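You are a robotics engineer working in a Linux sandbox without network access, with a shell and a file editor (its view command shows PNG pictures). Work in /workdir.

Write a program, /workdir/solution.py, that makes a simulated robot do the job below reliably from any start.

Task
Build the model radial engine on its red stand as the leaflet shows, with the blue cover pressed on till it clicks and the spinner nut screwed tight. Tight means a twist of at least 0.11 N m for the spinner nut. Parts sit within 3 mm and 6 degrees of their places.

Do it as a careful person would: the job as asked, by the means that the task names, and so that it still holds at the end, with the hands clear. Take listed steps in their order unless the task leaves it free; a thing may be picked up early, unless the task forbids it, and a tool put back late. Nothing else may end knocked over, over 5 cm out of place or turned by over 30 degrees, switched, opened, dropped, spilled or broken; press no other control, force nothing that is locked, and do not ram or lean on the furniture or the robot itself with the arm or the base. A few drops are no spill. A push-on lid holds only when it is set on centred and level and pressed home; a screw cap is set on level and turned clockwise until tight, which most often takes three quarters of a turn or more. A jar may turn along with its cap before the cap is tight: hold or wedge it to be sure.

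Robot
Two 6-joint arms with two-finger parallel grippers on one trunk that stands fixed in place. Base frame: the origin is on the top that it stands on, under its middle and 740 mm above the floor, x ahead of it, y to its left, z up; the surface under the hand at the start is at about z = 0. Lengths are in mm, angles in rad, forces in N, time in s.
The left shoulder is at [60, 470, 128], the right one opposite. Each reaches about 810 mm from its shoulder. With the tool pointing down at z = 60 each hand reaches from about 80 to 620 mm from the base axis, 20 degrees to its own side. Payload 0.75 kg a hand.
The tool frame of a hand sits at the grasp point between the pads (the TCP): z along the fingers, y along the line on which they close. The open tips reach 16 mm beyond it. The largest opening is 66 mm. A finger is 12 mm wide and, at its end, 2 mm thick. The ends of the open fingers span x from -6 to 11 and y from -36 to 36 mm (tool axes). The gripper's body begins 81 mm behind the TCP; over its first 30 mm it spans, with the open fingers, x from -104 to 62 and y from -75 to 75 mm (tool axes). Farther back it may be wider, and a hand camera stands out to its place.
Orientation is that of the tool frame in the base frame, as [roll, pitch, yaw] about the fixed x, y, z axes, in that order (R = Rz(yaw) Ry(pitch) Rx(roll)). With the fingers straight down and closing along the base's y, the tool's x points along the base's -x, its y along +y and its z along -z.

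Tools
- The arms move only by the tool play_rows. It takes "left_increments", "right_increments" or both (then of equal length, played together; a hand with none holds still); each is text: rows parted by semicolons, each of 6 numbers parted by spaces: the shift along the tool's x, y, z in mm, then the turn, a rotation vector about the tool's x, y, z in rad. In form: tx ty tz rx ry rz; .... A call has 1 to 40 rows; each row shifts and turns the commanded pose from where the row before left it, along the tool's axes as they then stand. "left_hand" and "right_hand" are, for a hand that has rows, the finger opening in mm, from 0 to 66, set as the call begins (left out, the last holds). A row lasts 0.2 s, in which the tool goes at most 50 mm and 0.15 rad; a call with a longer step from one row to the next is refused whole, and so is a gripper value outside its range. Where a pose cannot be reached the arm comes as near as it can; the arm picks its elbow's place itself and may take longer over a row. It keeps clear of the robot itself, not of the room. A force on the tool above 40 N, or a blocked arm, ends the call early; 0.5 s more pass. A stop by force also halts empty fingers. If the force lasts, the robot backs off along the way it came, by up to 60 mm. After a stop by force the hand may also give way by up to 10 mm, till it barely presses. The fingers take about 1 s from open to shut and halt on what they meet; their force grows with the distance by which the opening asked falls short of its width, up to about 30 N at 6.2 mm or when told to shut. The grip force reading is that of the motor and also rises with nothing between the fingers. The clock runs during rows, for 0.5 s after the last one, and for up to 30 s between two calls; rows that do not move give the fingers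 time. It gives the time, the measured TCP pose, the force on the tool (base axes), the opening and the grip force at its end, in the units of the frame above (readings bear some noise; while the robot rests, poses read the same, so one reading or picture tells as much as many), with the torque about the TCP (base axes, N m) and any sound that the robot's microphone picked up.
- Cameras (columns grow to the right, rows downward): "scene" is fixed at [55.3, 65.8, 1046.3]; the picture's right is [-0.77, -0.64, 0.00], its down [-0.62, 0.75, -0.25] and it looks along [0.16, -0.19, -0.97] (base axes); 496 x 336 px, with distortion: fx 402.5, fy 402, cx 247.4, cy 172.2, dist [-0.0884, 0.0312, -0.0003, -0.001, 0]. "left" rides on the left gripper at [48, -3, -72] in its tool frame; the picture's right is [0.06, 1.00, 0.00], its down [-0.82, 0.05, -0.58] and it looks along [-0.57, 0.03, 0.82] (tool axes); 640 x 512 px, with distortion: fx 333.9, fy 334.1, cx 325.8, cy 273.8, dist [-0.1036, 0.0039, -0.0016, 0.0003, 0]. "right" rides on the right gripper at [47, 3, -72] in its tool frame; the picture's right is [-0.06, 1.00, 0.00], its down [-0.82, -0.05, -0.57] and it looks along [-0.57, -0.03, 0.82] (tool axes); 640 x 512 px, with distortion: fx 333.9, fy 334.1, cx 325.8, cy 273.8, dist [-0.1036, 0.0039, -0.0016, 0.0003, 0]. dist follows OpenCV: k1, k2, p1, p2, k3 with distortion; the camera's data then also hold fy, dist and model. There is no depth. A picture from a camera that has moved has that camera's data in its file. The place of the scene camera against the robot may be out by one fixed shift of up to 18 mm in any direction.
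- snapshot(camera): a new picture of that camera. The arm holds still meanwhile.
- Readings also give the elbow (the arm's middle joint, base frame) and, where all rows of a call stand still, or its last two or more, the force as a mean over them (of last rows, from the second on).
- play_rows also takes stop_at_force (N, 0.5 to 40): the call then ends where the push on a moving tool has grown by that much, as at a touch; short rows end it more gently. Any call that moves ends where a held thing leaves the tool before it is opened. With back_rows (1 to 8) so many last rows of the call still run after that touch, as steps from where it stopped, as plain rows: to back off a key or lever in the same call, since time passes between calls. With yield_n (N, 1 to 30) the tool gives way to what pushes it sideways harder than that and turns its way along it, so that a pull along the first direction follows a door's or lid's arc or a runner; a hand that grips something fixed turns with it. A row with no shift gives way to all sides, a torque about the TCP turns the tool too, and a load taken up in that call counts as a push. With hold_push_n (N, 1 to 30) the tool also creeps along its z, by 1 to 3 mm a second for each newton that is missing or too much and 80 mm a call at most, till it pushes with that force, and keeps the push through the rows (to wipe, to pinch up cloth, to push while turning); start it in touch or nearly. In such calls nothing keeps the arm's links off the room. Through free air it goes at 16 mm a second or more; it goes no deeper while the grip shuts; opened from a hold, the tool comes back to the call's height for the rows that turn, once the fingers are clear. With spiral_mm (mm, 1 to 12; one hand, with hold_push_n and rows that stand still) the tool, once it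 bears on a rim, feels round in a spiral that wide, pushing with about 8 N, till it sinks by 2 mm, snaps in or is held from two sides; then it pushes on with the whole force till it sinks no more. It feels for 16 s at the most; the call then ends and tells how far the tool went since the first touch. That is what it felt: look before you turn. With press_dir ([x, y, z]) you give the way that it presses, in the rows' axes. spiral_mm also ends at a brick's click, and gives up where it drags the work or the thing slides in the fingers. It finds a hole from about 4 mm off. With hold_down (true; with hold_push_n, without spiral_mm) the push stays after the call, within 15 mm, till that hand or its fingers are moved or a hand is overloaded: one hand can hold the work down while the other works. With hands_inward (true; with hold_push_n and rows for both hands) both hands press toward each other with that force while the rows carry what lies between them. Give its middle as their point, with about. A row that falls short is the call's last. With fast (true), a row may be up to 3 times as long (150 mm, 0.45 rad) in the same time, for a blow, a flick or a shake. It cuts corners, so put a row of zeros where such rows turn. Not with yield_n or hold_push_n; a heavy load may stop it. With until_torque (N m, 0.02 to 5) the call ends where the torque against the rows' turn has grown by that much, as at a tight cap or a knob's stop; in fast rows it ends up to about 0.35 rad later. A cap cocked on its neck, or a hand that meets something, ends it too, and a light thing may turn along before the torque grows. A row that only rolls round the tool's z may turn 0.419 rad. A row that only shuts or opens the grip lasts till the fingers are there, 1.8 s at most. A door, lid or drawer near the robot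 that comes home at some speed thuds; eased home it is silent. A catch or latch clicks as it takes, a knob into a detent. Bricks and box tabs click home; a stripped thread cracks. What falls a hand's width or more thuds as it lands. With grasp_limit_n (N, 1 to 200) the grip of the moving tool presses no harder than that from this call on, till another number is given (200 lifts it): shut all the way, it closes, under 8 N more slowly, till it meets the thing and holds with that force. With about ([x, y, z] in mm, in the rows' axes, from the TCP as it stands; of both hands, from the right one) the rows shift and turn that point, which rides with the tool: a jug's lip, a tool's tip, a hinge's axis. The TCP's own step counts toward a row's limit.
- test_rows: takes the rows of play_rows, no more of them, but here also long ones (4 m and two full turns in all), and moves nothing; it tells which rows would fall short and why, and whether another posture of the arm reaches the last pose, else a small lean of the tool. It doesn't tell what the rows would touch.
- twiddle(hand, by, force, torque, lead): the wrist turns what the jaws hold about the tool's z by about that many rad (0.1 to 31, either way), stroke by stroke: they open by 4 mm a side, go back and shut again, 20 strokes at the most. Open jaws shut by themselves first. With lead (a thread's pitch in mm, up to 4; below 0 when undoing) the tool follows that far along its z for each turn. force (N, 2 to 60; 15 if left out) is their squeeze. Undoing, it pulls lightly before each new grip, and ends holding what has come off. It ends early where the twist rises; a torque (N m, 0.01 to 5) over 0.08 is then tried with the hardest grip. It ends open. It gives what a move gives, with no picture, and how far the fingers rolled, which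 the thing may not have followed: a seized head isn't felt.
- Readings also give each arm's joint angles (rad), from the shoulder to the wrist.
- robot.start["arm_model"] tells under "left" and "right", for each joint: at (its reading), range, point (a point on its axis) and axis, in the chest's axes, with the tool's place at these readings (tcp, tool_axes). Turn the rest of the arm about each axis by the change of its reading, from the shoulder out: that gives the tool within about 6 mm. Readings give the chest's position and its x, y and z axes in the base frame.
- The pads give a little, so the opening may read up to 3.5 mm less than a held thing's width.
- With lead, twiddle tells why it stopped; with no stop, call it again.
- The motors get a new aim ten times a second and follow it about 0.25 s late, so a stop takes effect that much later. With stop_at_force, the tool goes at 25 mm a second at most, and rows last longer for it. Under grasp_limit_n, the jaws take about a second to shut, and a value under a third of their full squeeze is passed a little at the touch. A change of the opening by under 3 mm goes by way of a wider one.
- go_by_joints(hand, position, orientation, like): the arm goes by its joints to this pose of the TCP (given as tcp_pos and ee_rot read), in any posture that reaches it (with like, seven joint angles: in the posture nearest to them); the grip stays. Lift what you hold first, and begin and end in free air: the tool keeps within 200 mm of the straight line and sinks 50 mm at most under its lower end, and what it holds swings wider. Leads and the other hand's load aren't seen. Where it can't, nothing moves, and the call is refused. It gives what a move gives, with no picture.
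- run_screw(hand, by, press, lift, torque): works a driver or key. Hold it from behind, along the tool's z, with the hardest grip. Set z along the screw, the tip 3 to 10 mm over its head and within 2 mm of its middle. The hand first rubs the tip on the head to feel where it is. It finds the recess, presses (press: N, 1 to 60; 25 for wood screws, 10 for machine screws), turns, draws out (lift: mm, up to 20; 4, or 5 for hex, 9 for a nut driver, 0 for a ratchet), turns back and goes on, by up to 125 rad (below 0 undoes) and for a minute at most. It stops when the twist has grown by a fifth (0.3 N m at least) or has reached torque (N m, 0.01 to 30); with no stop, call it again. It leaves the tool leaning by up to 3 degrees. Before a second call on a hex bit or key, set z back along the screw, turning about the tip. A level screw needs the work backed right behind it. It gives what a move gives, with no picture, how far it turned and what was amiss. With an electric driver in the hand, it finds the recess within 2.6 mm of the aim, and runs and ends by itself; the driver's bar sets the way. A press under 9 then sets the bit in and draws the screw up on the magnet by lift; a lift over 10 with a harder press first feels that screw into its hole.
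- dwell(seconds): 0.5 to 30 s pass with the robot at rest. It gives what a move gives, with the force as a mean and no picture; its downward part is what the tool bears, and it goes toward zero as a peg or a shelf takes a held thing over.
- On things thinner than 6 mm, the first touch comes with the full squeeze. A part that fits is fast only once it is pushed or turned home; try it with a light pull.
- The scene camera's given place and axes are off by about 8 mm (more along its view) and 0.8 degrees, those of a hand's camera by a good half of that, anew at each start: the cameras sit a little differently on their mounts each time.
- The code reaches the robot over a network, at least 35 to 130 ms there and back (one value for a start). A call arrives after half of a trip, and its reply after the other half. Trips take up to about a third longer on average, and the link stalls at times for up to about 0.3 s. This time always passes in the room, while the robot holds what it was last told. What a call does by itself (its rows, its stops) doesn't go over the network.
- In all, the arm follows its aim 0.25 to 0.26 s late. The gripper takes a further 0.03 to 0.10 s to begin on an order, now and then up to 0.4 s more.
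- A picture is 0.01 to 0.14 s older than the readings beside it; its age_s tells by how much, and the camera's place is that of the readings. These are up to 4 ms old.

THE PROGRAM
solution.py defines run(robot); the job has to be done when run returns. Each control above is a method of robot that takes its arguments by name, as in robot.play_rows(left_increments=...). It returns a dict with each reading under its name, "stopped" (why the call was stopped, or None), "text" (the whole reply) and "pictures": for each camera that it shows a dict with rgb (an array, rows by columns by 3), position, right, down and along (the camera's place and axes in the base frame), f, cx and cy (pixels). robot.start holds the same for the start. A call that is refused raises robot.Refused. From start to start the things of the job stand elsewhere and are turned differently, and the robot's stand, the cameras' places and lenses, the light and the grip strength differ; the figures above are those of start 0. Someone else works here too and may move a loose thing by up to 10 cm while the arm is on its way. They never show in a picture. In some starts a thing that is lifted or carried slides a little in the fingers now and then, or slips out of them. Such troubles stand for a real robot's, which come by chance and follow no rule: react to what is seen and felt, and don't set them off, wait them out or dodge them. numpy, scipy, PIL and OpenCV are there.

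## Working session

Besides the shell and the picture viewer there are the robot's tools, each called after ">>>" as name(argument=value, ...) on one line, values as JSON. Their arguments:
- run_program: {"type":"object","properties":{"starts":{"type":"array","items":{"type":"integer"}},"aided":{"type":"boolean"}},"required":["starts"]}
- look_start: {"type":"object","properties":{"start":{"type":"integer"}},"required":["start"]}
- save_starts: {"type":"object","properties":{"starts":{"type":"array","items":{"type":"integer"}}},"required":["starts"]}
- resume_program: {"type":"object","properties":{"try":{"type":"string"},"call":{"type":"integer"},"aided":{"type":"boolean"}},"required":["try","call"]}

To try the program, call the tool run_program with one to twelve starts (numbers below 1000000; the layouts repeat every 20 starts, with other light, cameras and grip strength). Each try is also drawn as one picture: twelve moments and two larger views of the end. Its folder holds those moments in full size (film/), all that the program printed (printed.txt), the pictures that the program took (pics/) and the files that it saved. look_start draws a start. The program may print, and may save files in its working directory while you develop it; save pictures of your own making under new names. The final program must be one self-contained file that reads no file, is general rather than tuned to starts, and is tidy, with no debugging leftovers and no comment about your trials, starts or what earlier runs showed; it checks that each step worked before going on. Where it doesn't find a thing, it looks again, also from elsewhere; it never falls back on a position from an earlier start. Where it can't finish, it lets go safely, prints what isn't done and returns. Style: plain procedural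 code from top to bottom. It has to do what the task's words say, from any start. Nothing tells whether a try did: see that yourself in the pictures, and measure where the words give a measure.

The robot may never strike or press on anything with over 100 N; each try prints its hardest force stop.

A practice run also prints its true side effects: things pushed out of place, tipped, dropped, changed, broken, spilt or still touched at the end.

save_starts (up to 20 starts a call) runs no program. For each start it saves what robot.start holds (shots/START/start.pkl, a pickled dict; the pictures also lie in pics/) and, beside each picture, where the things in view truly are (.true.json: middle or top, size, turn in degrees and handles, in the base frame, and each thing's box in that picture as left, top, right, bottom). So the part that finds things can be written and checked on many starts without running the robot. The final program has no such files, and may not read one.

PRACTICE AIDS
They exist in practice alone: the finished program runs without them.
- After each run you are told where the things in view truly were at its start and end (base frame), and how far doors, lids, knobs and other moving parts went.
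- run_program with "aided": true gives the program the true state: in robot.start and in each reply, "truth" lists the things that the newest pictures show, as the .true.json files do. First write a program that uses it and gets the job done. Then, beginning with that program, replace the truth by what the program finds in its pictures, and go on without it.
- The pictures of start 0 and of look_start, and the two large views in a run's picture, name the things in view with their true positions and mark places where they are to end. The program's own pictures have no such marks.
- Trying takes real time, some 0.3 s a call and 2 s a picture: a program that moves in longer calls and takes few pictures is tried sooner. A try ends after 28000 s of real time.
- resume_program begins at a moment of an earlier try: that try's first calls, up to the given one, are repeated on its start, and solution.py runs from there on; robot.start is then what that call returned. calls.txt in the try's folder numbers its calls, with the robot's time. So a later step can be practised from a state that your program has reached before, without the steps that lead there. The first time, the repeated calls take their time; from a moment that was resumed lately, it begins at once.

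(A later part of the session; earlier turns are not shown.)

```bash
cd /workdir; cat src/30_camera.py src/40_fit.py
```

```text
# ---------------------------------------------------------------- pictures and the mat's grid

GRID = np.array([2., 0.])
STAND_RADIUS, STAND_TOP = 70., 23.


def camera_pose(picture):
    u, _, vt = np.linalg.svd(np.array([picture['right'], picture['down'], picture['along']], float).T)
    return pose(u @ vt, picture['position'])


def project(pic, X, camera=None):
    Y = apply(inv(pic.camera if camera is None else camera), X)
    depth = np.maximum(Y[..., 2], 1e-3)
    x, y = Y[..., 0] / depth, Y[..., 1] / depth
    k1, k2, p1, p2 = pic.dist[:4]
    r2 = np.minimum(x * x + y * y, 3.)
    g = 1 + k1 * r2 + k2 * r2 * r2
    xy = np.stack([x * g + 2 * p1 * x * y + p2 * (r2 + 2 * x * x), y * g + p1 * (r2 + 2 * y * y) + 2 * p2 * x * y], -1)
    return np.clip(xy * np.diag(pic.K)[:2] + pic.K[:2, 2], -5e3, 5e3)


def rays(pic, uv):
    xy = cv2.undistortPointsIter(np.float64(uv).reshape(-1, 1, 2), pic.K, pic.dist, None, None, (3, 20, 1e-7))
    return np.c_[xy.reshape(-1, 2), np.ones(len(xy))]


def sample(image, uv, outside=0):
    """Values of an image at pixel positions of any shape."""
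    flat = np.float32(uv).reshape(-1, 2)
    padded = np.pad(flat, ((0, 256 - len(flat) % 256), (0, 0))).reshape(-1, 256, 2)
    values = cv2.remap(image, padded, None, cv2.INTER_LINEAR, borderValue=(outside,) * 4)
    return values.reshape((-1,) + image.shape[2:])[:len(flat)].reshape(uv.shape[:-1] + image.shape[2:])


def green(pic):
    """Mask of the mat's colour."""
    r, g, b = cv2.split(cv2.GaussianBlur(np.float32(pic.rgb), (0, 0), 1.5) + 4)
    return np.float32((g > 1.22 * r) & (g > 1.04 * b) & (b > .55 * g) & (g > 16))


def grid_lines(pic):
    """Rays to points on the mat's lines, and the normals of the planes through camera and line."""
    G = cv2.GaussianBlur(np.log(pic.rgb @ np.float32([.4, .35, .25]) + 8), (0, 0), 1.1)
    gx, gy = cv2.Sobel(G, -1, 1, 0, scale=1 / 8), cv2.Sobel(G, -1, 0, 1, scale=1 / 8)
    xx, xy, yy = [cv2.GaussianBlur(cv2.Sobel(G, -1, a, b, scale=1 / 4), (0, 0), .6) for a, b in ((2, 0), (1, 1), (0, 2))]
    spread = np.hypot((xx - yy) / 2, xy)
    ridge = spread - (xx + yy) / 2
    a = .5 * np.arctan2(-2 * xy, yy - xx)
    nx, ny = np.cos(a), np.sin(a)
    t = (gx * nx + gy * ny) / np.maximum(ridge, 1e-6)
    ok = (cv2.erode(green(pic), np.ones((7, 7))) > 0) & (np.abs(t) < .55) & (ridge > 0) & (spread > .33 * ridge)
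    if ok.sum() < 300:
        return None
    ok &= ridge > max(np.percentile(ridge[ok], 45), .004)
    v, u = [i[::ok.sum() // 3500 + 1] for i in np.nonzero(ok)]
    if len(u) < 150:
        return None
    c2, s2 = [cv2.GaussianBlur(m * spread * (ridge > 0), (0, 0), 2.2)[v, u] for m in (yy - xx, -2 * xy)]
    a = .5 * np.arctan2(s2, c2)
    uv = np.c_[u + (t * nx)[v, u], v + (t * ny)[v, u]]
    r = rays(pic, uv)
    return r, unit(np.cross(r, rays(pic, uv + np.c_[-np.sin(a), np.cos(a)])))


def lock_on_grid(r, axis, camera, span):
    """Fit the camera so that each ray meets a line of the 10 mm grid, from a small patch outwards."""
    index, height = np.arange(len(r)), camera[2, 3] - MAT
    D = r @ camera[:3, :3].T
    G = D[:, :2] / -D[:, 2:]
    away = norm(G - G[np.argmin(norm(G - np.median(G, 0)))]) * height
    patch = max(np.percentile(away, 20), 25)
    near = np.exp(-(away / patch) ** 2)
    heights = height + np.arange(-span, span + .1)
    Z = np.array([np.exp(.2j * np.pi * np.outer(heights, G[axis == a, a])) @ near[axis == a] for a in (0, 1)])
    best = np.argmax(np.abs(Z).sum(0))
    first = T = pose(camera[:3, :3], np.r_[GRID - np.angle(Z[:, best]) * 5 / np.pi, heights[best] + MAT])
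    for grow, soft in zip((.8, .8, 1, 1.2, 1.5, 2, 2.5, 3.5, 5, 9, 9, 9), (2, 1.5, 1.5, 1.5, 1.5, 1.2, 1.2, 1, .8, .6, .5, .4)):
        D = r @ T[:3, :3].T
        depth = (MAT - T[2, 3]) / np.minimum(D[:, 2], -.05)
        V = D * depth[:, None]
        e = wrap(T[axis, 3] + V[index, axis] - GRID[axis], 10)
        A = np.eye(3)[axis]
        A[:, 2] = -V[index, axis] / V[:, 2]
        J = np.c_[A, np.cross(V, A)]
        blur = norm(A) * depth / 150
        W = np.exp(-(away / patch / grow) ** 2) / (1 + (e / soft / np.maximum(blur, .8)) ** 2) ** 2 / blur ** 2
        P = np.diag([.01, .01, .01, 1e4, 1e4, 1e4]) / grow ** 2
        H = (J.T * W) @ J + P
        T = nudged(T, -np.linalg.solve(H, (J.T * W) @ e + P @ difference(T, first)))
    T[:2, 3] += 10 * np.round((camera - T)[:2, 3] / 10)
    return Bag(camera=T, share=np.mean(np.abs(e) < np.clip(.5 * blur, .5, 1.2)), weight=H / .6 ** 2)


def camera_from_grid(pic, rough):
    """Camera pose from the mat's lines, but for whole squares; None where they don't tell it."""
    lines = grid_lines(pic)
    if lines is None:
        return None
    r, normals = lines
    T = pic.camera
    for soft in (.15, .1, .06, .05, .04, .04, 0) if rough else (0,):
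        N = normals @ T[:3, :3].T
        along = (np.abs(N[:, 1]) < np.abs(N[:, 0])).astype(int)
        e = N[np.arange(len(N)), along]
        if soft:
            J, W = np.cross(N, np.eye(3)[along]), 1 / (1 + (e / soft) ** 2) ** 2
            w = np.linalg.solve((J.T * W) @ J + .3 * np.eye(3), (J.T * W) @ e + .3 * difference(T, pic.camera)[3:])
            T = nudged(T, np.r_[0, 0, 0, -w])
    keep = (np.abs(e) < .17) & (r @ T[2, :3] < -.3)
    if min(np.sum(keep & (along == 0)), np.sum(keep & (along == 1))) < 80:
        return None
    best = None
    for w in [np.zeros(3)] + (list(np.r_[np.eye(3), -np.eye(3)] * .03) if rough else []):
        fit = lock_on_grid(r[keep], 1 - along[keep], nudged(T, np.r_[0, 0, 0, w]), 35 if rough else 4)
        best = fit if best is None or fit.share > best.share else best
        if best.share > .8:
            break
    return best if best.share > .62 else None


def squares_off(pic, camera, reach):
    """By how many mm, in whole squares, the mat lies off along x and y, and how plainly; below 0 if it fits nowhere."""
    x, y = np.mgrid[-211.25 - reach:140 + reach:2.5, -311.25 - reach:312 + reach:2.5]
    X = np.stack([x, y, np.full(x.shape, MAT)], -1)
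    to, uv = camera[:3, 3] - X, project(pic, X, camera)
    votes = (sample(green(pic), uv) - .5) * (sample(pic.free, uv) > 0) * (unit(to)[..., 2] > .5)
    behind_stand = np.minimum(norm(X[..., :2]), norm((X + to * (STAND_TOP - MAT - 2) / to[..., 2:])[..., :2])) < STAND_RADIUS
    cut = slice(int(reach / 2.5), -int(reach / 2.5))
    mat = ((off_board(X) < 0) & ~behind_stand)[cut, cut]
    score = cv2.matchTemplate(np.float32(votes), np.float32(mat), cv2.TM_CCORR)[::4, ::4]
    best = np.array(np.unravel_index(score.argmax(), score.shape))
    leads = np.array([np.diff(np.sort(score.max(axis))[-2:])[0] for axis in (1, 0)])
    squares = (best * 10. - reach) * (leads > 10)
    stray = np.sum((votes > 0) & (off_board(X - np.r_[squares, 0]) > 4)) / (np.sum(votes > 0) + 1)
    dbg('squares', squares, leads.round(), round(stray, 3))  # DBG
    return squares, leads * (stray < .008) - (stray >= .008)


def past_fingers(arm, width):
    """Mask of the pixels that the fingers leave free."""
    free = np.ones(arm.lens.size, np.uint8)
    for points in np.split(fingers(width), 2):
        points = points[apply(inv(arm.mount), points)[:, 2] > 8]
        cv2.fillConvexPoly(free, cv2.convexHull(np.int32(project(arm.lens, points, arm.mount))), 0)
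    return cv2.erode(free, np.ones((7, 7)))


def snapshot(arm):
    """A picture of a hand's camera, placed by the arm's model."""
    picture = call('snapshot', camera=arm.name)['pictures'][arm.name]
    arm.q = inverse(arm, camera_pose(picture) @ inv(arm.given_mount))
    pic = Bag(rgb=np.uint8(picture['rgb']), K=arm.lens.K, dist=arm.lens.dist, q=arm.q, width=arm.width)
    place_by_model(arm, pic)
    keep(arm, pic)  # DBG
    return pic


def place_by_model(arm, pic):
    arm.drift = np.zeros(6)
    pic.camera, pic.mount, pic.free = tool_at(arm, pic.q) @ arm.mount, arm.mount, past_fingers(arm, pic.width)


def place_by_grid(arm, pic):
    """Correct a picture's camera pose by the grid, and with it the arm's model nearby."""
    fit = camera_from_grid(pic, False)
    if fit:
        d = difference(fit.camera, pic.camera)
        d = np.linalg.solve(fit.weight + np.diag(1 / np.array([1, 1, 1, .004, .004, .004]) ** 2), fit.weight @ d)
        pic.grid = np.r_[d[:3], d[3:] / DEG]  # DBG
        if norm(d[:3]) < 4.5 and norm(d[3:]) < 1.5 * DEG:
            pic.camera = nudged(pic.camera, d)
            arm.drift = np.clip(joints_for(arm, pic.camera @ inv(arm.mount)) - pic.q, -.06, .06)


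def look(arm):
    pic = snapshot(arm)
    place_by_grid(arm, pic)
    develop(arm, pic)
    return pic


# ---------------------------------------------------------------- fitting shapes to pictures

def in_the_open(kind, X, eye):
    """Which points this shape does not hide from the eye; all in the shape's frame."""
    steps = np.r_[1.2:8:.9, 8:min(2 * kind.radius, 110):1.8]
    return distance_to(kind, X[:, None] + unit(eye - X)[:, None] * steps[:, None]).min(1) > -.35


def outline(kind, eye, count):
    """Points on the edges that show from eye, and for each the way across it, square to the line of sight."""
    X, along, a, b = np.moveaxis(kind.edges, 1, 0)
    ray = unit(eye - X)
    fa, fb = np.sum(a * ray, 1), np.sum(b * ray, 1)
    across = np.cross(along, ray)
    crease = (np.sum(a * b, 1) < .8) & (np.minimum(fa, fb) > .12)
    i = np.nonzero(((fa * fb <= 0) | crease) & (norm(across) > .35))[0]
    i = i[np.linspace(0, len(i) - 1, min(len(i), int(1.5 * count))).astype(int)]
    i = i[in_the_open(kind, X[i], eye)]
    return X[i], unit(across[i]) * np.sign(np.sum(across[i] * (a + b)[i], 1))[:, None]


def unobstructed(pic, X, thing, among):
    """Which points lie in the picture, hidden neither by the fingers nor by other things."""
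    eye = pic.camera[:3, 3]
    shown = sample(pic.free, project(pic, X)) > 0
    if thing.held:
        shown |= np.abs(apply(pic.mount @ inv(pic.camera), X)[:, 1]) < pic.width / 2 - .3
    for other in among:
        if other is not thing and other.pose is not None:
            Y, e = apply(inv(other.pose), X), apply(inv(other.pose), eye)
            ray = unit(e - Y)
            t = np.maximum(-np.sum(Y * ray, 1), 0)
            i = np.nonzero(shown & (norm(Y + ray * t[:, None]) < other.kind.radius))[0]
            steps = np.maximum(t[i, None] + np.arange(-other.kind.radius, other.kind.radius, 2), 2)
            shown[i] = distance_to(other.kind, Y[i, None] + ray[i, None] * steps[..., None]).min(1, initial=FAR) > 0
    return shown


def edge_profiles(thing, T, pic, reach, count, among):
    """For points of the outline: how strong an edge the picture has at each half pixel across it."""
    eye = pic.camera[:3, 3]
    X, across = outline(thing.kind, apply(inv(T), eye), count)
    X, across = apply(T, X), across @ T[:3, :3].T
    shown = unobstructed(pic, X, thing, among)
    X, across = X[shown], across[shown]
    uv = project(pic, X)
    step = project(pic, X + .1 * across) - uv
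    along = unit(project(pic, X + .1 * np.cross(across, unit(eye - X))) - uv)
    normal = along[:, ::-1] * [1, -1]
    size = np.sum(step * normal, 1) * 10
    at = uv[:, None] + normal[:, None] * np.arange(-reach - 1, reach + 1.1, .5)[:, None]
    values = sum(sample(pic.tones, at + along[:, None] * side) for side in (-1.5, 0, 1.5)) / 3
    inside = np.all((at > 2) & (at < np.array(pic.free.shape[::-1]) - 3), -1)
    change = norm(values[:, 3:-1] - values[:, 1:-3]) * inside[:, 2:-2] / (values.mean((1, 2))[:, None] + 20)
    return X, across / np.abs(size)[:, None], np.where((size < 0)[:, None], change[:, ::-1], change)


def edge_peaks(change):
    """Where each profile has its edges, to a fraction of a pixel, and how much each counts."""
    before, here, after = change[:, :-2], change[:, 1:-1], change[:, 2:]
    bulge = np.maximum(2 * here - before - after, 1e-6)
    places = (np.arange(here.shape[1]) - here.shape[1] // 2 + np.clip((after - before) / bulge / 2, -.5, .5)) / 2
    strength = np.maximum(here - .025, 0)
    return places, (here >= before) & (here > after), strength / (strength + .15) * here / (change.max(1, keepdims=True) + .02)


def fit_shape(thing, T, pictures, prior, stages=(7, 4, 2.5), count=260, among=None):
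    """The pose near T at which the thing's outline lies on edges. prior(T) gives further residuals."""
    for reach in stages:
        lines = [edge_profiles(thing, T, pic, np.ceil(reach), count, S.things if among is None else among) for pic in pictures]
        X, across, change = [np.concatenate(parts) for parts in zip(*lines)]
        if len(X) < 12:
            return Bag(pose=T, match=0., points=0, weight=np.zeros((6, 6)))
        places, peak, strength = edge_peaks(change)
        J = np.c_[across, np.cross(X - T[:3, 3], across)] / np.sum(across ** 2, 1)[:, None]
        r = prior(T)
        P = np.array([prior(nudged(T, d)) - r for d in np.eye(6) * 1e-4]).T * 1e4
        d = np.zeros(6)
        for width in np.geomspace(.5 * reach, max(.18 * reach, .6), 8):
            off = places - (J @ d)[:, None]
            pull = peak * strength * np.exp(-.5 * (off / width) ** 2)
            total = pull.sum(1)
            W = total / (total + .08) / (4 * width ** 2)
            H = (J.T * W) @ J + P.T @ P
            d += np.linalg.solve(H, (J.T * W) @ (np.sum(pull * off, 1) / (total + 1e-9)) - P.T @ (r + P @ d))
        T = nudged(T, d)
    return Bag(pose=T, match=np.mean(total / (total + .15)), points=len(X), weight=H)


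def near(T, mm, degrees, axes=np.eye(4)):
    """A prior that ties a pose to T, within so much along and about the given axes."""
    scale = np.r_[np.broadcast_to(mm, 3), np.broadcast_to(degrees, 3) * DEG]
    return lambda U: (difference(U, T).reshape(2, 3) @ axes[:3, :3]).ravel() / scale
```

```bash
cd /workdir; cat src/50_find.py src/55_survey.py
```

```text
# ---------------------------------------------------------------- finding the parts

MAT_COLOUR = np.float32([62, 95, 76])
COLOURS = dict(  # log of red over green, of blue over green and of brightness: middle, then spread
    mat=[(-.41, -.22, 4.2), (.07, .05, .4)], table=[(.15, -.29, 4.95), (.04, .05, .35)], blue=[(-.15, .12, 4.6), (.08, .06, .5)],
    grey=[(.02, -.04, 4.8), (.05, .06, .45)], black=[(.03, -.08, 3.3), (.12, .1, .45)], brass=[(.15, -1.2, 4.2), (.17, .4, .8)],
    orange=[(.46, -.48, 4.5), (.08, .15, .35)], red=[(.55, -.08, 4.1), (.15, .06, .4)])
LOOKS = dict(steel=dict(grey=1, black=.6, table=.1, mat=.1), shiny=dict(grey=1, black=.8, table=.8, mat=.8), black=dict(black=1, grey=.75),
             blue=dict(blue=1, grey=.2), red=dict(red=1),
             brass=dict(brass=1, grey=.25, orange=.2), copper=dict(orange=1, red=.3), wood=dict(orange=1, brass=.3, red=.2))


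def develop(arm, pic):
    """Even out the camera's colour cast by the mat's green, and name the colour of each pixel."""
    pic.tones = cv2.GaussianBlur(np.float32(pic.rgb), (0, 0), .6) * np.float32(MAT_COLOUR / arm.green)
    del pic.rgb
    r, g, b = cv2.split(np.log(cv2.GaussianBlur(pic.tones, (0, 0), .7) + 3))
    features = r - g, b - g, (r + g + b) / 3
    cost = [3.5 * np.log1p(sum(((f - m) / s) ** 2 for f, m, s in zip(features, *colour)) / 4) + np.log(np.prod(colour[1])).item()
            for colour in COLOURS.values()]
    pic.names = np.uint8(np.where(pic.free > 0, np.argmin(cost, 0), len(COLOURS)))


def colour_at(pic, X):
    """The index into COLOURS of what shows at each point; one beyond the last where nothing does."""
    u, v = np.moveaxis(np.int32(project(pic, X) + 1.5) - 1, -1, 0)
    rows, columns = pic.names.shape
    inside = (u >= 0) & (u < columns) & (v >= 0) & (v < rows)
    return np.where(inside, pic.names[v * inside, u * inside], len(COLOURS))


def likeness(paints, unseen):
    return np.array([[LOOKS[paint].get(name, 0) for name in COLOURS] + [unseen] for paint in paints], np.float32)


def colour_match(kind, T, pictures, count=150):
    """For each pose in T: how much of the shape's face has its own colours in the pictures."""
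    pick = slice(0, None, len(kind.skin) // count + 1)
    X, normals = apply(T, kind.skin[pick]), kind.normals[pick] @ np.swapaxes(T[..., :3, :3], -1, -2)
    table, total, weights = likeness(kind.paints[pick], .3), 0, 0
    for pic in pictures:
        to, names = pic.camera[:3, 3] - X, colour_at(pic, X)
        weight = np.maximum(np.sum(normals * to, -1), 0) / norm(to) ** 3 * np.where(names < len(COLOURS), 1, .3)
        total, weights = total + np.sum(weight * table[np.arange(len(table)), names], -1), weights + weight.sum(-1)
    return total / weights


def ground_height(X):
    return np.where(off_board(X) < 0, MAT, 0.)


def rested(kind, T):
    """The pose that a shape comes to when it is let down at T onto table and board."""
    points = np.vstack([kind.skin[::len(kind.skin) // 200 + 1], kind.corners]) - kind.middle
    T = T @ shift(*kind.middle)
    tips = np.c_[np.zeros((9, 3)), np.vstack([np.zeros(3), circle(2.5 * DEG, 0, 8)])]
    for _ in range(18):
        options = nudged(T, tips)
        X = apply(options, points)
        options[:, 2, 3] += (ground_height(X) - X[..., 2]).max(1)
        best = np.argmin(options[:, 2, 3] + .05 * (np.arange(9) > 0))
        T = options[best]
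        if best == 0:
            break
    return T @ shift(*-kind.middle)


def best_views(pictures, X, count=3):
    """The pictures that show the points X best."""
    def merit(pic):
        to = pic.camera[:3, 3] - X.mean(0)
        return np.mean(colour_at(pic, X) < len(COLOURS)) ** 2 * unit(to)[2] / norm(to)

    ranked = sorted(pictures, key=merit, reverse=True)[:count]
    return [pic for pic in ranked if merit(pic) > max(.4 * merit(ranked[0]), 5e-4)]


def spots_for(kind, pictures, places, cell=2.):
    """Where the pictures, laid flat, show a patch of this kind's colour and outline: position and heading, best first."""
    low, high = places.min(0) - kind.radius, places.max(0) + kind.radius
    X = np.stack(np.meshgrid(np.arange(low[0], high[0], cell), np.arange(low[1], high[1], cell), [0.], indexing='ij'), -1)[:, :, 0]
    plain = kind.paints != 'shiny'
    top = kind.skin[plain & (kind.normals[:, 2] > .5)]
    X[..., 2] = ground_height(X) * 1.3 + np.median(top[:, 2]) - kind.skin[:, 2].min()
    table, total, weights = likeness(set(kind.paints[plain]), 0).max(0), 0, 1e-6
    for pic in pictures:
        to, names = pic.camera[:3, 3] - X, colour_at(pic, X)
        weight = (names < len(COLOURS)) * unit(to)[..., 2] ** 4 / norm(to) ** 2 * 1e5
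        total, weights = total + weight * table[names], weights + weight
    flat = np.float32(total / (weights + .03))
    half, headings, scores = int(kind.radius / cell) + 6, np.arange(kind.headings) * np.pi / kind.headings, []
    for angle in headings:
        patch = np.zeros((2 * half + 1,) * 2, np.uint8)
        patch[tuple(np.int32(apply(turn(z=angle), kind.skin[plain & (kind.normals[:, 2] > -.5)] - kind.middle)[:, :2] / cell + half + .5).T)] = 1
        patch = cv2.morphologyEx(patch, cv2.MORPH_CLOSE, np.ones((2, 2)))
        halo = cv2.dilate(patch, np.ones((11, 11))) - cv2.dilate(patch, np.ones((3, 3)))
        scores.append(cv2.filter2D(flat, -1, patch / patch.sum() - halo / halo.sum()))
    score = np.max(scores, 0)
    peaks = np.argwhere((score == cv2.dilate(score, np.ones((13, 13)))) & (score > .1))
    spots = [Bag(at=X[i, j], heading=headings[np.argmax([s[i, j] for s in scores])], score=score[i, j]) for i, j in peaks]
    return sorted((s for s in spots if norm(places[:, :2] - s.at[:2]).min() < 30), key=lambda s: -s.score)


def levelled(kind, T):
    """T laid flat if it nearly is, and on the ground if it nearly is; also whether it lies flat."""
    ups = np.array([T[:3, :3] @ lie[2, :3] for lie in kind.lies + kind.odd_lies])
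    up = ups[np.argmax(ups[:, 2])]
    flat = up[2] > np.cos(6 * DEG)
    if flat:
        T = nudged(T @ shift(*kind.middle), np.r_[0, 0, 0, np.cross(up, UP)]) @ shift(*-kind.middle)
    X = apply(T, np.vstack([kind.skin, kind.corners]))
    gap = above_ground(X).min()
    return shift(z=-gap * (abs(gap) < 3.5)) @ T, flat


def judged(thing, T, pictures, prior, stages=(7, 4, 2.5)):
    fit = fit_shape(thing, T, pictures, prior, stages)
    fit.colour = colour_match(thing.kind, fit.pose, pictures, 400)
    fit.score = fit.match * fit.colour ** .5
    fit.good = fit.match > .42 and fit.colour > .42
    return fit


def pose_at(thing, spot, pictures, lies):
    """The best fit of a thing near a spot, whichever way it lies."""
    kind, fits = thing.kind, []
    for lie in lies:
        T = shift(*spot.at) @ turn(z=spot.heading) @ lie @ shift(*-kind.middle)
        for size in (1, .4):
            T = rested(kind, T)
            jolts = RANDOM.normal(size=(200, 6)) * [4, 4, 0, 0, 0, 5 / kind.radius] * size
            jolts[:, 2] = RANDOM.choice([0, 7], 200) * (off_board(spot.at) < 0)
            options = nudged(T, jolts)
            T = options[np.argsort(colour_match(kind, options, pictures))[-8:]].mean(0)
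            T[:3, :3] = Rotation.from_matrix(T[:3, :3]).as_matrix()
        sway = 12 if kind.headings > 1 else 6
        fit = judged(thing, T, pictures, near(T, 4, (sway, sway, 10)))
        sunk = -above_ground(apply(fit.pose, kind.corners)).min()
        fit.score -= .02 * max(sunk - 2, 0) + .01 * max(-sunk - 10, 0)
        fits.append(fit)
    return max(fits, key=lambda fit: fit.score)


def find(things, pictures, places, odd=False):
    """Give poses to lost things of one kind, as far as the pictures show such things at places not yet taken."""
    kind, fits = things[0].kind, []
    spots = [s for s in spots_for(kind, pictures, places)
             if off_furniture(s.at, S.arms[0].stand) > 3 and off_things(s.at[None])[0] > 2 and norm(s.at[:2]) > 60]
    for spot in spots[:len(things) + 3]:
        views = best_views(pictures, spot.at + kind.skin[::50] - kind.middle)
        if views and spot.score > .3:
            fit = pose_at(things[0], spot, views, kind.lies + kind.odd_lies * odd)
            dbg('  spot', kind.name, spot.at, '%.2f %.2f %.2f' % (spot.score, fit.match, fit.colour), told(fit.pose))  # DBG
            fits += [(fit.score * spot.score, fit.pose)] * int(fit.good)
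    things = list(things)
    for _, T in sorted(fits, key=lambda fit: -fit[0]):
        if things and np.mean(off_things(apply(T, kind.skin)) < -1) < .05:
            things.pop().pose = levelled(kind, T)[0]


def refit(thing, pic, mm, degrees, axes=np.eye(4)):
    """The best fit in one picture near the pose that the thing is thought to have, from several starts."""
    middle = shift(*thing.kind.middle)
    prior = near(thing.pose @ middle, mm, degrees, axes)
    jolts = RANDOM.normal(size=(120, 2, 3)) * [np.broadcast_to(mm, 3), np.broadcast_to(degrees, 3) * DEG]
    starts = nudged(thing.pose @ middle, (jolts @ axes[:3, :3].T).reshape(-1, 6)) @ inv(middle)
    starts = [thing.pose, *starts[np.argsort(colour_match(thing.kind, starts, [pic]))[-3:]]]
    fits = [judged(thing, T, [pic], lambda U: prior(U @ middle), (10, 6, 4, 2.5)) for T in starts]
    return max(fits, key=lambda fit: fit.score - .004 * np.sum(prior(fit.pose @ middle) ** 2))


# ---------------------------------------------------------------- calibration

MODEL_GUESS = np.r_[np.zeros(6), .015, 350, 0, 0, np.zeros(8)]
MODEL_SPREAD = np.r_[.03, .015, .015, .06, .04, .04, .008, 150, 150, 1.5, 4, 4, 5, .005, .005, .005, .004, .007]


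def set_model(arm, x):
    arm.model = x
    arm.zero, arm.flex, arm.stand = x[:6], x[6], x[7:10]
    arm.mount = nudged(arm.given_mount, x[10:16])
    arm.base = shift(*arm.shoulder - arm.stand) @ turn(*x[16:]) @ shift(*-arm.shoulder)


def whitener(weight, least):
    return np.linalg.inv(np.linalg.cholesky(np.linalg.inv(weight) + np.diag(np.square(least))))


def fit_model(arm):
    """Joint zeros, flex, the stand's place and the camera's seat, from the measured camera poses."""
    q = np.array([s.q for s in arm.sightings])
    seen = np.array([s.camera for s in arm.sightings])
    whiten = np.array([whitener(s.weight, np.r_[np.where(s.sure, .4, 30), .4, .0015, .0015, .0015]) for s in arm.sightings])

    def misfit(x):
        set_model(arm, x)
        tips = arm.tips.whiten @ difference(arm.mount @ arm.tips.pose, np.eye(4)) if arm.tips else []
        return np.r_[(whiten @ difference(seen, tool_at(arm, q) @ arm.mount)[..., None]).ravel(), tips, (x - MODEL_GUESS) / MODEL_SPREAD]

    arm.drift = np.zeros(6)
    fit = least_squares(misfit, arm.model, x_scale=MODEL_SPREAD, loss='soft_l1', f_scale=2., max_nfev=40)
    misfit(fit.x)
    if arm.tips: dbg(arm.name, 'misfit', np.sqrt(np.mean(fit.fun[:6 * len(q) + 6].reshape(-1, 6) ** 2, axis=1)).round(1), 'zero', arm.zero / DEG, 'stand', arm.stand, 'mount', arm.model[10:13])  # DBG


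def learn_from(arm, pic):
    """Measure a picture's camera pose from the mat, and fit the arm's model to it. False if the mat doesn't tell it."""
    first = len(arm.sightings) < 3
    fit = camera_from_grid(pic, first)
    if fit is None or fit.share < .75:
        return False
    for reach in (200, 20) if first else (20,):
        squares, leads = squares_off(pic, fit.camera, reach)
        fit.camera = shift(*-squares) @ fit.camera
    if leads.min() < 10 * first:
        return False
    colour = np.median(pic.rgb[green(pic) * pic.free > 0], 0)
    arm.sightings.append(Bag(q=pic.q, camera=fit.camera, weight=fit.weight, sure=leads > 45, colour=colour))
    arm.green = np.median([s.colour for s in arm.sightings], 0)
    fit_model(arm)
    return True


def learn_fingertips(arm, pictures):
    """Pin the camera's seat down by the open fingers, which stand out in the mean of many pictures."""
    mean = Bag(rgb=sum(np.float32(pic.rgb) for pic in pictures) / len(pictures), K=arm.lens.K, dist=arm.lens.dist,
               camera=arm.mount, free=np.ones(arm.lens.size, np.uint8))
    develop(arm, mean)
    fit = fit_shape(Bag(kind=S.kinds.fingertips, held=False), np.eye(4), [mean], near(np.eye(4), 2, 1), (12, 7, 4, 2.5), among=[])
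    dbg('tips', difference(fit.pose, np.eye(4)) / [1, 1, 1, DEG, DEG, DEG], round(fit.match, 2), fit.points)  # DBG
    if fit.match > .3:
        arm.tips = Bag(pose=inv(arm.mount) @ fit.pose, whiten=whitener(fit.weight, [.1, .1, .1, .004, .02, .003]))
        fit_model(arm)


# ---------------------------------------------------------------- looking around

SIGHT = np.array([-np.sin(17 * DEG), 0, np.cos(17 * DEG)])
STANCES = np.array([upright(yaw * DEG, lean * DEG) @ turn(x=roll * DEG)
                    for yaw in range(0, 360, 20) for lean in (-20, -5, 10, 25) for roll in (-20, 0, 20)])


def viewpoints(arm, target, distance):
    """Joint angles at which the hand's camera sees target from that far, clear of the fingers."""
    T = STANCES.copy()
    T[:, :3, 3] = target - T[:, :3, :3] @ (arm.mount[:3, 3] + distance * SIGHT)
    q = joints_for(arm, T)
    return q[within_reach(arm, T, q)]


def novelty(q, earlier):
    return np.min([norm((q - e) * [1, 1, 1, 1, 1, .4]) for e in earlier] + [np.full(len(q), 1.2)], 0)


def go_to_best(arm, options, merit):
    """Travel to the best of many joint angles that is free. False if none is."""
    for q in options[np.argsort(-merit)][:60]:
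        if clearance(arm, tool_at(arm, q), OPEN) > 10 and route(arm, q, OPEN):
            travel(arm, q, OPEN)
            return True
    return False


def covered(arm, camera, places):
    """Which places a camera sees well, or each of many cameras."""
    to = camera[..., None, :3, 3] - places
    free = sample(past_fingers(arm, OPEN), project(arm.lens, places, camera)) > 0
    engine = norm(places[:, :2] + to[..., :2] * (45 / to[..., 2:])) < 50
    return free & ~engine & (norm(to) < 420) & (unit(to)[..., 2] > .68)


def survey(arm, places, pictures, take, distance=300):
    """Add pictures until nearly every place is in two of them."""
    for _ in range(9):
        seen = sum((covered(arm, pic.camera, places) for pic in pictures), np.zeros(len(places)))
        want = np.maximum(2 - seen, 0) ** 2
        if want.sum() <= .1 * len(places):
            break
        options = np.vstack([viewpoints(arm, target, distance) for target in RANDOM.choice(places, 8, p=want / want.sum())])
        gain = covered(arm, tool_at(arm, options) @ arm.mount, places) @ want
        merit = gain * (.3 + novelty(options, [pic.q for pic in pictures])) / (8 + norm(options - arm.q))
        if not gain.any() or not go_to_best(arm, options, merit):
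            break
        pictures.append(take(arm))
    return pictures


def work_area(arm):
    """Places on this arm's half of the table."""
    x, y = np.meshgrid(np.arange(70, 580, 25.), np.arange(-20, 430, 25.) * arm.side)
    X = np.c_[x.ravel(), y.ravel(), np.full(x.size, 15.)] - arm.stand
    return X[(off_furniture(X, arm.stand) > 10) & (norm(X[:, :2]) > STAND_RADIUS)]


def study(arm):
    pic = snapshot(arm)
    learn_from(arm, pic)
    return pic


def get_bearings(arm):
    """Calibrate an arm on the mat while it looks over its half of the table. Gives the pictures."""
    pictures, tried = [], []
    while len(pictures) < 3:
        options = viewpoints(arm, [0, 15 * arm.side, STAND_TOP], 310)
        merit = novelty(options, tried) - .15 * norm(options - arm.q) - .8 * tilt(tool_at(arm, options))
        if len(tried) == 9 or not go_to_best(arm, options, merit):
            raise Trouble('the %s camera does not find the red stand on its mat' % arm.name)
        tried.append(arm.q)
        pic = snapshot(arm)
        if learn_from(arm, pic):
            pictures.append(pic)
    learn_fingertips(arm, survey(arm, work_area(arm), pictures, study))
    for pic in pictures:
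        place_by_model(arm, pic)
        place_by_grid(arm, pic)
        develop(arm, pic)
    return pictures


def take_turn(arm):
    """Get the other arm out of the way."""
    for other in S.arms:
        if other is not arm and norm(other.q - other.home) > .15:
            travel(other, other.home)


def take_stock():
    """Calibrate both arms and find the parts."""
    pictures = []
    for arm in S.arms:
        take_turn(arm)
        pictures += get_bearings(arm)
    places = np.vstack([work_area(arm) for arm in S.arms])
    for name in ('exhaust', 'propeller', 'cover', 'ignition', 'cylinder', 'nut', 'housing', 'spacer'):
        find(S.parts[name], pictures, places)
    S.views = [Bag(camera=pic.camera, K=pic.K, dist=pic.dist, names=pic.names) for pic in pictures]


def search(thing):
    """Look for a part: first around where it was last, then all over the table."""
    for reach in (130, np.inf) if thing.last is not None else (np.inf,):
        middle = np.zeros(3) if thing.last is None else thing.last
        for arm in sorted(S.arms, key=lambda arm: norm(arm.shoulder - arm.stand - middle)):
            places = work_area(arm)
            places = places[norm((places - middle)[:, :2]) < reach]
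            if thing.pose is None and len(places):
                take_turn(arm)
                pictures = survey(arm, places, [], look, 260)
                if pictures:
                    find([thing], pictures, places, odd=True)
    if thing.pose is None:
        raise Trouble('the %s is nowhere to be seen' % thing.kind.name)


def lose(thing):
    thing.last, thing.pose, thing.held = thing.pose[:3, 3], None, False
```

```bash
cd /workdir; cat src/60_plan.py
```

```text
# ---------------------------------------------------------------- planning grips

TIP = shift(*-FINGERTIP)
HOVER, LIFT = 40., 34.
ROOM_TO_TAKE, ROOM_TO_LEAVE = 12., 7.
DETOUR = 1.5


def grips(options):
    """Tool poses in a part's frame, with the part's width there and how much worse than the best each is."""
    poses, gaps, costs, seating = map(np.array, zip(*options))
    return Bag(poses=poses, gaps=gaps, costs=costs, seating=seating)


def side_grips(gap, heights, yaws=(0,)):
    return grips([(shift(z=height + 5 * abs(np.sin(lean))) @ upright(yaw, lean) @ TIP, gap,
                   ((lean - .1) / .7) ** 2 + 4 * yaw ** 2 + .15 * (height - heights[0]), abs(lean) < .75)
                  for lean in np.arange(-50, 51, 10) * DEG for height in heights for yaw in yaws])


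def ring_grips():
    return grips([(shift(0, -56.5, 5) @ turn(x=roll * DEG) @ upright(yaw, lean * DEG) @ shift(z=6) @ TIP, 10, (lean / 15) ** 2, True)
                  for roll in (10, 20, 30) for yaw in (0, np.pi) for lean in (-15, 0, 15)])


def cylinder_grips():
    """Across the barrel, best with the camera over the foot; and from end to end, to roll it over."""
    across = [(shift(-8, 0, 0) @ turn(x=roll * DEG) @ upright(yaw, lean * DEG) @ shift(z=5) @ TIP, 23,
               (wrap(roll, 180) / 30) ** 2 + ((lean - 12) / 35) ** 2 + .8 * (yaw != 0), abs(roll) < 90 and abs(lean) < 40)
              for roll in (-20, -10, 0, 10, 20, 180) for yaw in (np.pi, 0) for lean in (-48, -32, -24, -16, -8, 0, 8, 16, 24, 32, 48)]
    along = [(turn(x=roll * DEG) @ upright(yaw) @ TIP, 56.6, 1., False) for roll in range(0, 360, 10) for yaw in (np.pi / 2, -np.pi / 2)]
    return grips(across + along)


def teach_handling(kinds):
    """For each kind: its grips, the turns that leave it the same, its seat on the engine, the point that
    goes in first, and the heights over the seat at which it meets something narrow."""
    round_about = 24
    for kind, holds, count, seat, gates in (
            (kinds.exhaust, ring_grips(), round_about, shift(z=33), [6]),
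            (kinds.cylinder, cylinder_grips(), 1, shift(53.65, 0, 57), [19]),
            (kinds.cover, side_grips(31.8, [11]), round_about, shift(z=67), [68, 39]),
            (kinds.ignition, side_grips(44.8, [3]), round_about, shift(z=73.8), [61, 13]),
            (kinds.housing, side_grips(32.5, [2]), round_about, shift(z=86.6), [48.5, 19.5]),
            (kinds.propeller, side_grips(25.5, [3, 6, 8], (-.25, 0, .25)), 2, shift(z=106) @ turn(z=np.pi / 2), [29]),
            (kinds.spacer, side_grips(22.7, [2]), round_about, shift(z=119), [16]),
            (kinds.nut, side_grips(25.8, [2]), round_about, shift(z=133), [2])):
        kind.grips, kind.seat, kind.gates = holds, seat, gates
        kind.turns = np.array([turn(z=2 * np.pi * k / count) for k in range(count)])
        kind.nose = (-26.5, 0, -9) if kind is kinds.cylinder else (0, 0, 0)


def seen_free(X):
    """Whether some picture showed bare ground behind each of these points."""
    free = np.zeros(X.shape[:-1], bool)
    for pic in S.views:
        eye = pic.camera[:3, 3]
        behind = X + (X - eye) * (X[..., 2:] - MAT / 2) / (eye[2] - X[..., 2:])
        free |= colour_at(pic, X) == np.where(off_board(behind) < 0, list(COLOURS).index('mat'), list(COLOURS).index('table'))
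    return free


def strain(arm, T, rise):
    """How awkward these tool poses are; infinite where the arm cannot reach them, or not from behind and above."""
    q = joints_for(arm, T)
    able = within_reach(arm, T, q) & (T[..., 2, 2] < -.45)
    for other in (T @ shift(z=-HOVER), shift(z=rise) @ T):
        able &= within_reach(arm, other, joints_for(arm, other))
    cost = (np.arccos(np.clip(-T[..., 2, 2], -1, 1)) / .9) ** 2 + 2 * np.maximum(.9 - q[..., 2], 0) + .15 * q[..., 3] ** 2
    return np.where(able, cost, np.inf)


def crowding(arm, T, opening, thing):
    """How cramped the hand is at each of these poses and behind them; infinite where it doesn't fit."""
    room = np.minimum(*[clearance(arm, T @ shift(z=-back), min(opening, OPEN), but=[thing]) for back in (0, HOVER / 2)])
    return np.where(room > 1, .25 * np.maximum(4.5 - room, 0), np.inf)


def visits(arm, thing, poses, room, rise, usable=True):
    """The cost of having the hand at the thing, for each of its poses (rows) and grips (columns)."""
    holds = thing.kind.grips
    T = poses[:, None] @ holds.poses
    cost = np.where(usable, strain(arm, T, rise), np.inf)
    for gap in np.unique(holds.gaps):
        rows, columns = np.nonzero(np.isfinite(cost) & (holds.gaps == gap))
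        for first in range(0, len(rows), 60):
            some = rows[first:first + 60], columns[first:first + 60]
            cost[some] += crowding(arm, T[some], gap + room, thing)
    return cost


def taking(arm, thing):
    """Like visits, for picking the thing up. Unseen spots and grips that have failed count against."""
    kind = thing.kind
    poses = thing.pose @ kind.turns
    cost = visits(arm, thing, poses, ROOM_TO_TAKE, lift_for(thing))
    rows, columns = np.nonzero(np.isfinite(cost))
    T = poses[rows] @ kind.grips.poses[columns]
    if len(T) and norm(thing.pose[:2, 3]) > STAND_RADIUS:
        tips = np.array([(x, y, 16.) for x in (-2, 3, 8) for y in (-1, 1)]) * (kind.grips.gaps[columns, None, None] * [0, .5, 0] + [1, 7, 1])
        cost[rows, columns] += 1.2 * (1 - seen_free(apply(T, tips)).mean(1))
    for failed in thing.failed:
        cost[rows, columns] += np.exp(-(norm(T[:, :3, :3] - failed[:3, :3]).sum(1) / 1.2) ** 2)
    return cost


def lift_for(thing):
    """How far a thing must rise to come free of pegs, or of the engine if it is on it."""
    if norm(thing.pose[:2, 3]) > STAND_RADIUS:
        return LIFT
    return max(clear_height(thing.kind) + thing.kind.seat[2, 3] - thing.pose[2, 3], 10)


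def clear_height(kind):
    """The height over its seat from which a part is let down."""
    return (kind.gates[0] if kind is S.kinds.cylinder else SHAFT_TOP - kind.seat[2, 3]) + 10


def parking_poses(thing, lie):
    """Poses on bare mat where the thing could be put down, to be taken again."""
    kind = thing.kind
    x, y = np.meshgrid(np.arange(-140, 80, 30.), np.arange(-210, 211, 30.))
    spots = np.c_[x.ravel(), y.ravel(), np.full(x.size, MAT)]
    around = spots[:, None] + np.vstack([circle(r, 2) for r in np.linspace(8, min(kind.radius + 6, 62), 4)])
    bare = ((seen_free(around).mean(1) > .97) & (off_things(around + [0, 0, 10], [thing]).min(1) > 10)
            & (norm(spots[:, :2]) > STAND_RADIUS + 45))
    spots = spots[bare][np.argsort(norm(spots[bare] - [-60, 0, 0]))][:12]
    rest = shift(z=-apply(lie, kind.corners)[:, 2].min()) @ lie
    return np.array([shift(*spot) @ turn(z=yaw * DEG) @ rest for spot in spots for yaw in range(0, 360, 30)]).reshape(-1, 4, 4)


def parking_table(thing):
    """Parking poses, and the cost of having a hand there, by pose, arm and grip."""
    kind, holds, poses, costs = thing.kind, thing.kind.grips, [], []
    for lie in kind.lies[::2] if tilt(thing.pose) > 45 * DEG else kind.lies[:1]:
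        floor = apply(lie, kind.corners)[:, 2].min()
        hands = [apply(lie @ G, np.vstack([fingers(min(gap + ROOM_TO_TAKE, OPEN)), S.body])) for G, gap in zip(holds.poses, holds.gaps)]
        base = np.where([X[:, 2].min() > floor + 1 for X in hands], holds.costs, np.inf)
        for P in parking_poses(thing, lie):
            poses.append(P)
            costs.append([strain(arm, P @ holds.poses, LIFT) + base for arm in S.arms])
    return np.array(poses), np.array(costs)


def move_of(thing, takes, which, goal, cost, parking):
    a, g = which
    holds = thing.kind.grips
    return Bag(arm=S.arms[a], thing=thing, turn=thing.kind.turns[np.argmin(takes[a, :, g])], grip=holds.poses[g], gap=holds.gaps[g],
               goal=goal, cost=cost, parking=parking)


def best_of(cost):
    return np.unravel_index(np.argmin(cost), cost.shape)


def by_parking(thing, takes, seating):
    """The best move to a parking pose from which the thing gets to its seat in at most three more; None if there is none."""
    holds, checked = thing.kind.grips, set()
    poses, at = parking_table(thing)
    for _ in range(400 * bool(len(poses))):
        via = np.full_like(at, np.inf)
        for _ in range(3):
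            onward = at + np.minimum(seating, via.min(0))
            via = at + onward.min((1, 2), keepdims=True) + DETOUR
        total = via + takes.min(1)
        p, *first = best_of(total)
        if not np.isfinite(total.min()):
            break
        unchecked = {(p, *first), (p, *best_of(onward[p]))} - checked
        if not unchecked:
            return move_of(thing, takes, first, poses[p], total.min(), True)
        for p, a, g in unchecked:
            at[p, a, g] += crowding(S.arms[a], poses[p] @ holds.poses[g], holds.gaps[g] + ROOM_TO_TAKE, thing)
        checked |= unchecked
    return None


def plan(things, seat):
    """The best next move to bring one of these like things to a seat: straight there, or to a parking pose first."""
    kind, moves = things[0].kind, []
    goals = seat @ kind.turns
    gives = np.array([visits(arm, things[0], S.engine.pose @ goals, ROOM_TO_LEAVE, clear_height(kind), kind.grips.seating) for arm in S.arms])
    seating = gives.min(1) + kind.grips.costs
    takes = [np.array([taking(arm, thing) for arm in S.arms]) for thing in things]
    for thing, take in zip(things, takes):
        cost = take.min(1) + seating
        a, g = best_of(cost)
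        moves.append(move_of(thing, take, (a, g), goals[np.argmin(gives[a, :, g])], cost[a, g], False))
    for thing, take in sorted(zip(things, takes), key=lambda pair: (pair[1] + kind.grips.costs).min()):
        best = min(move.cost for move in moves)
        if best > seating.min() + DETOUR * (1.5 + thing.parked) and not any(move.parking for move in moves):
            moves += filter(None, [by_parking(thing, take, seating)])
    best = min(moves, key=lambda move: move.cost)
    if not np.isfinite(best.cost):
        raise Trouble('no hand can take the %s as it lies' % kind.name)
    return best
```

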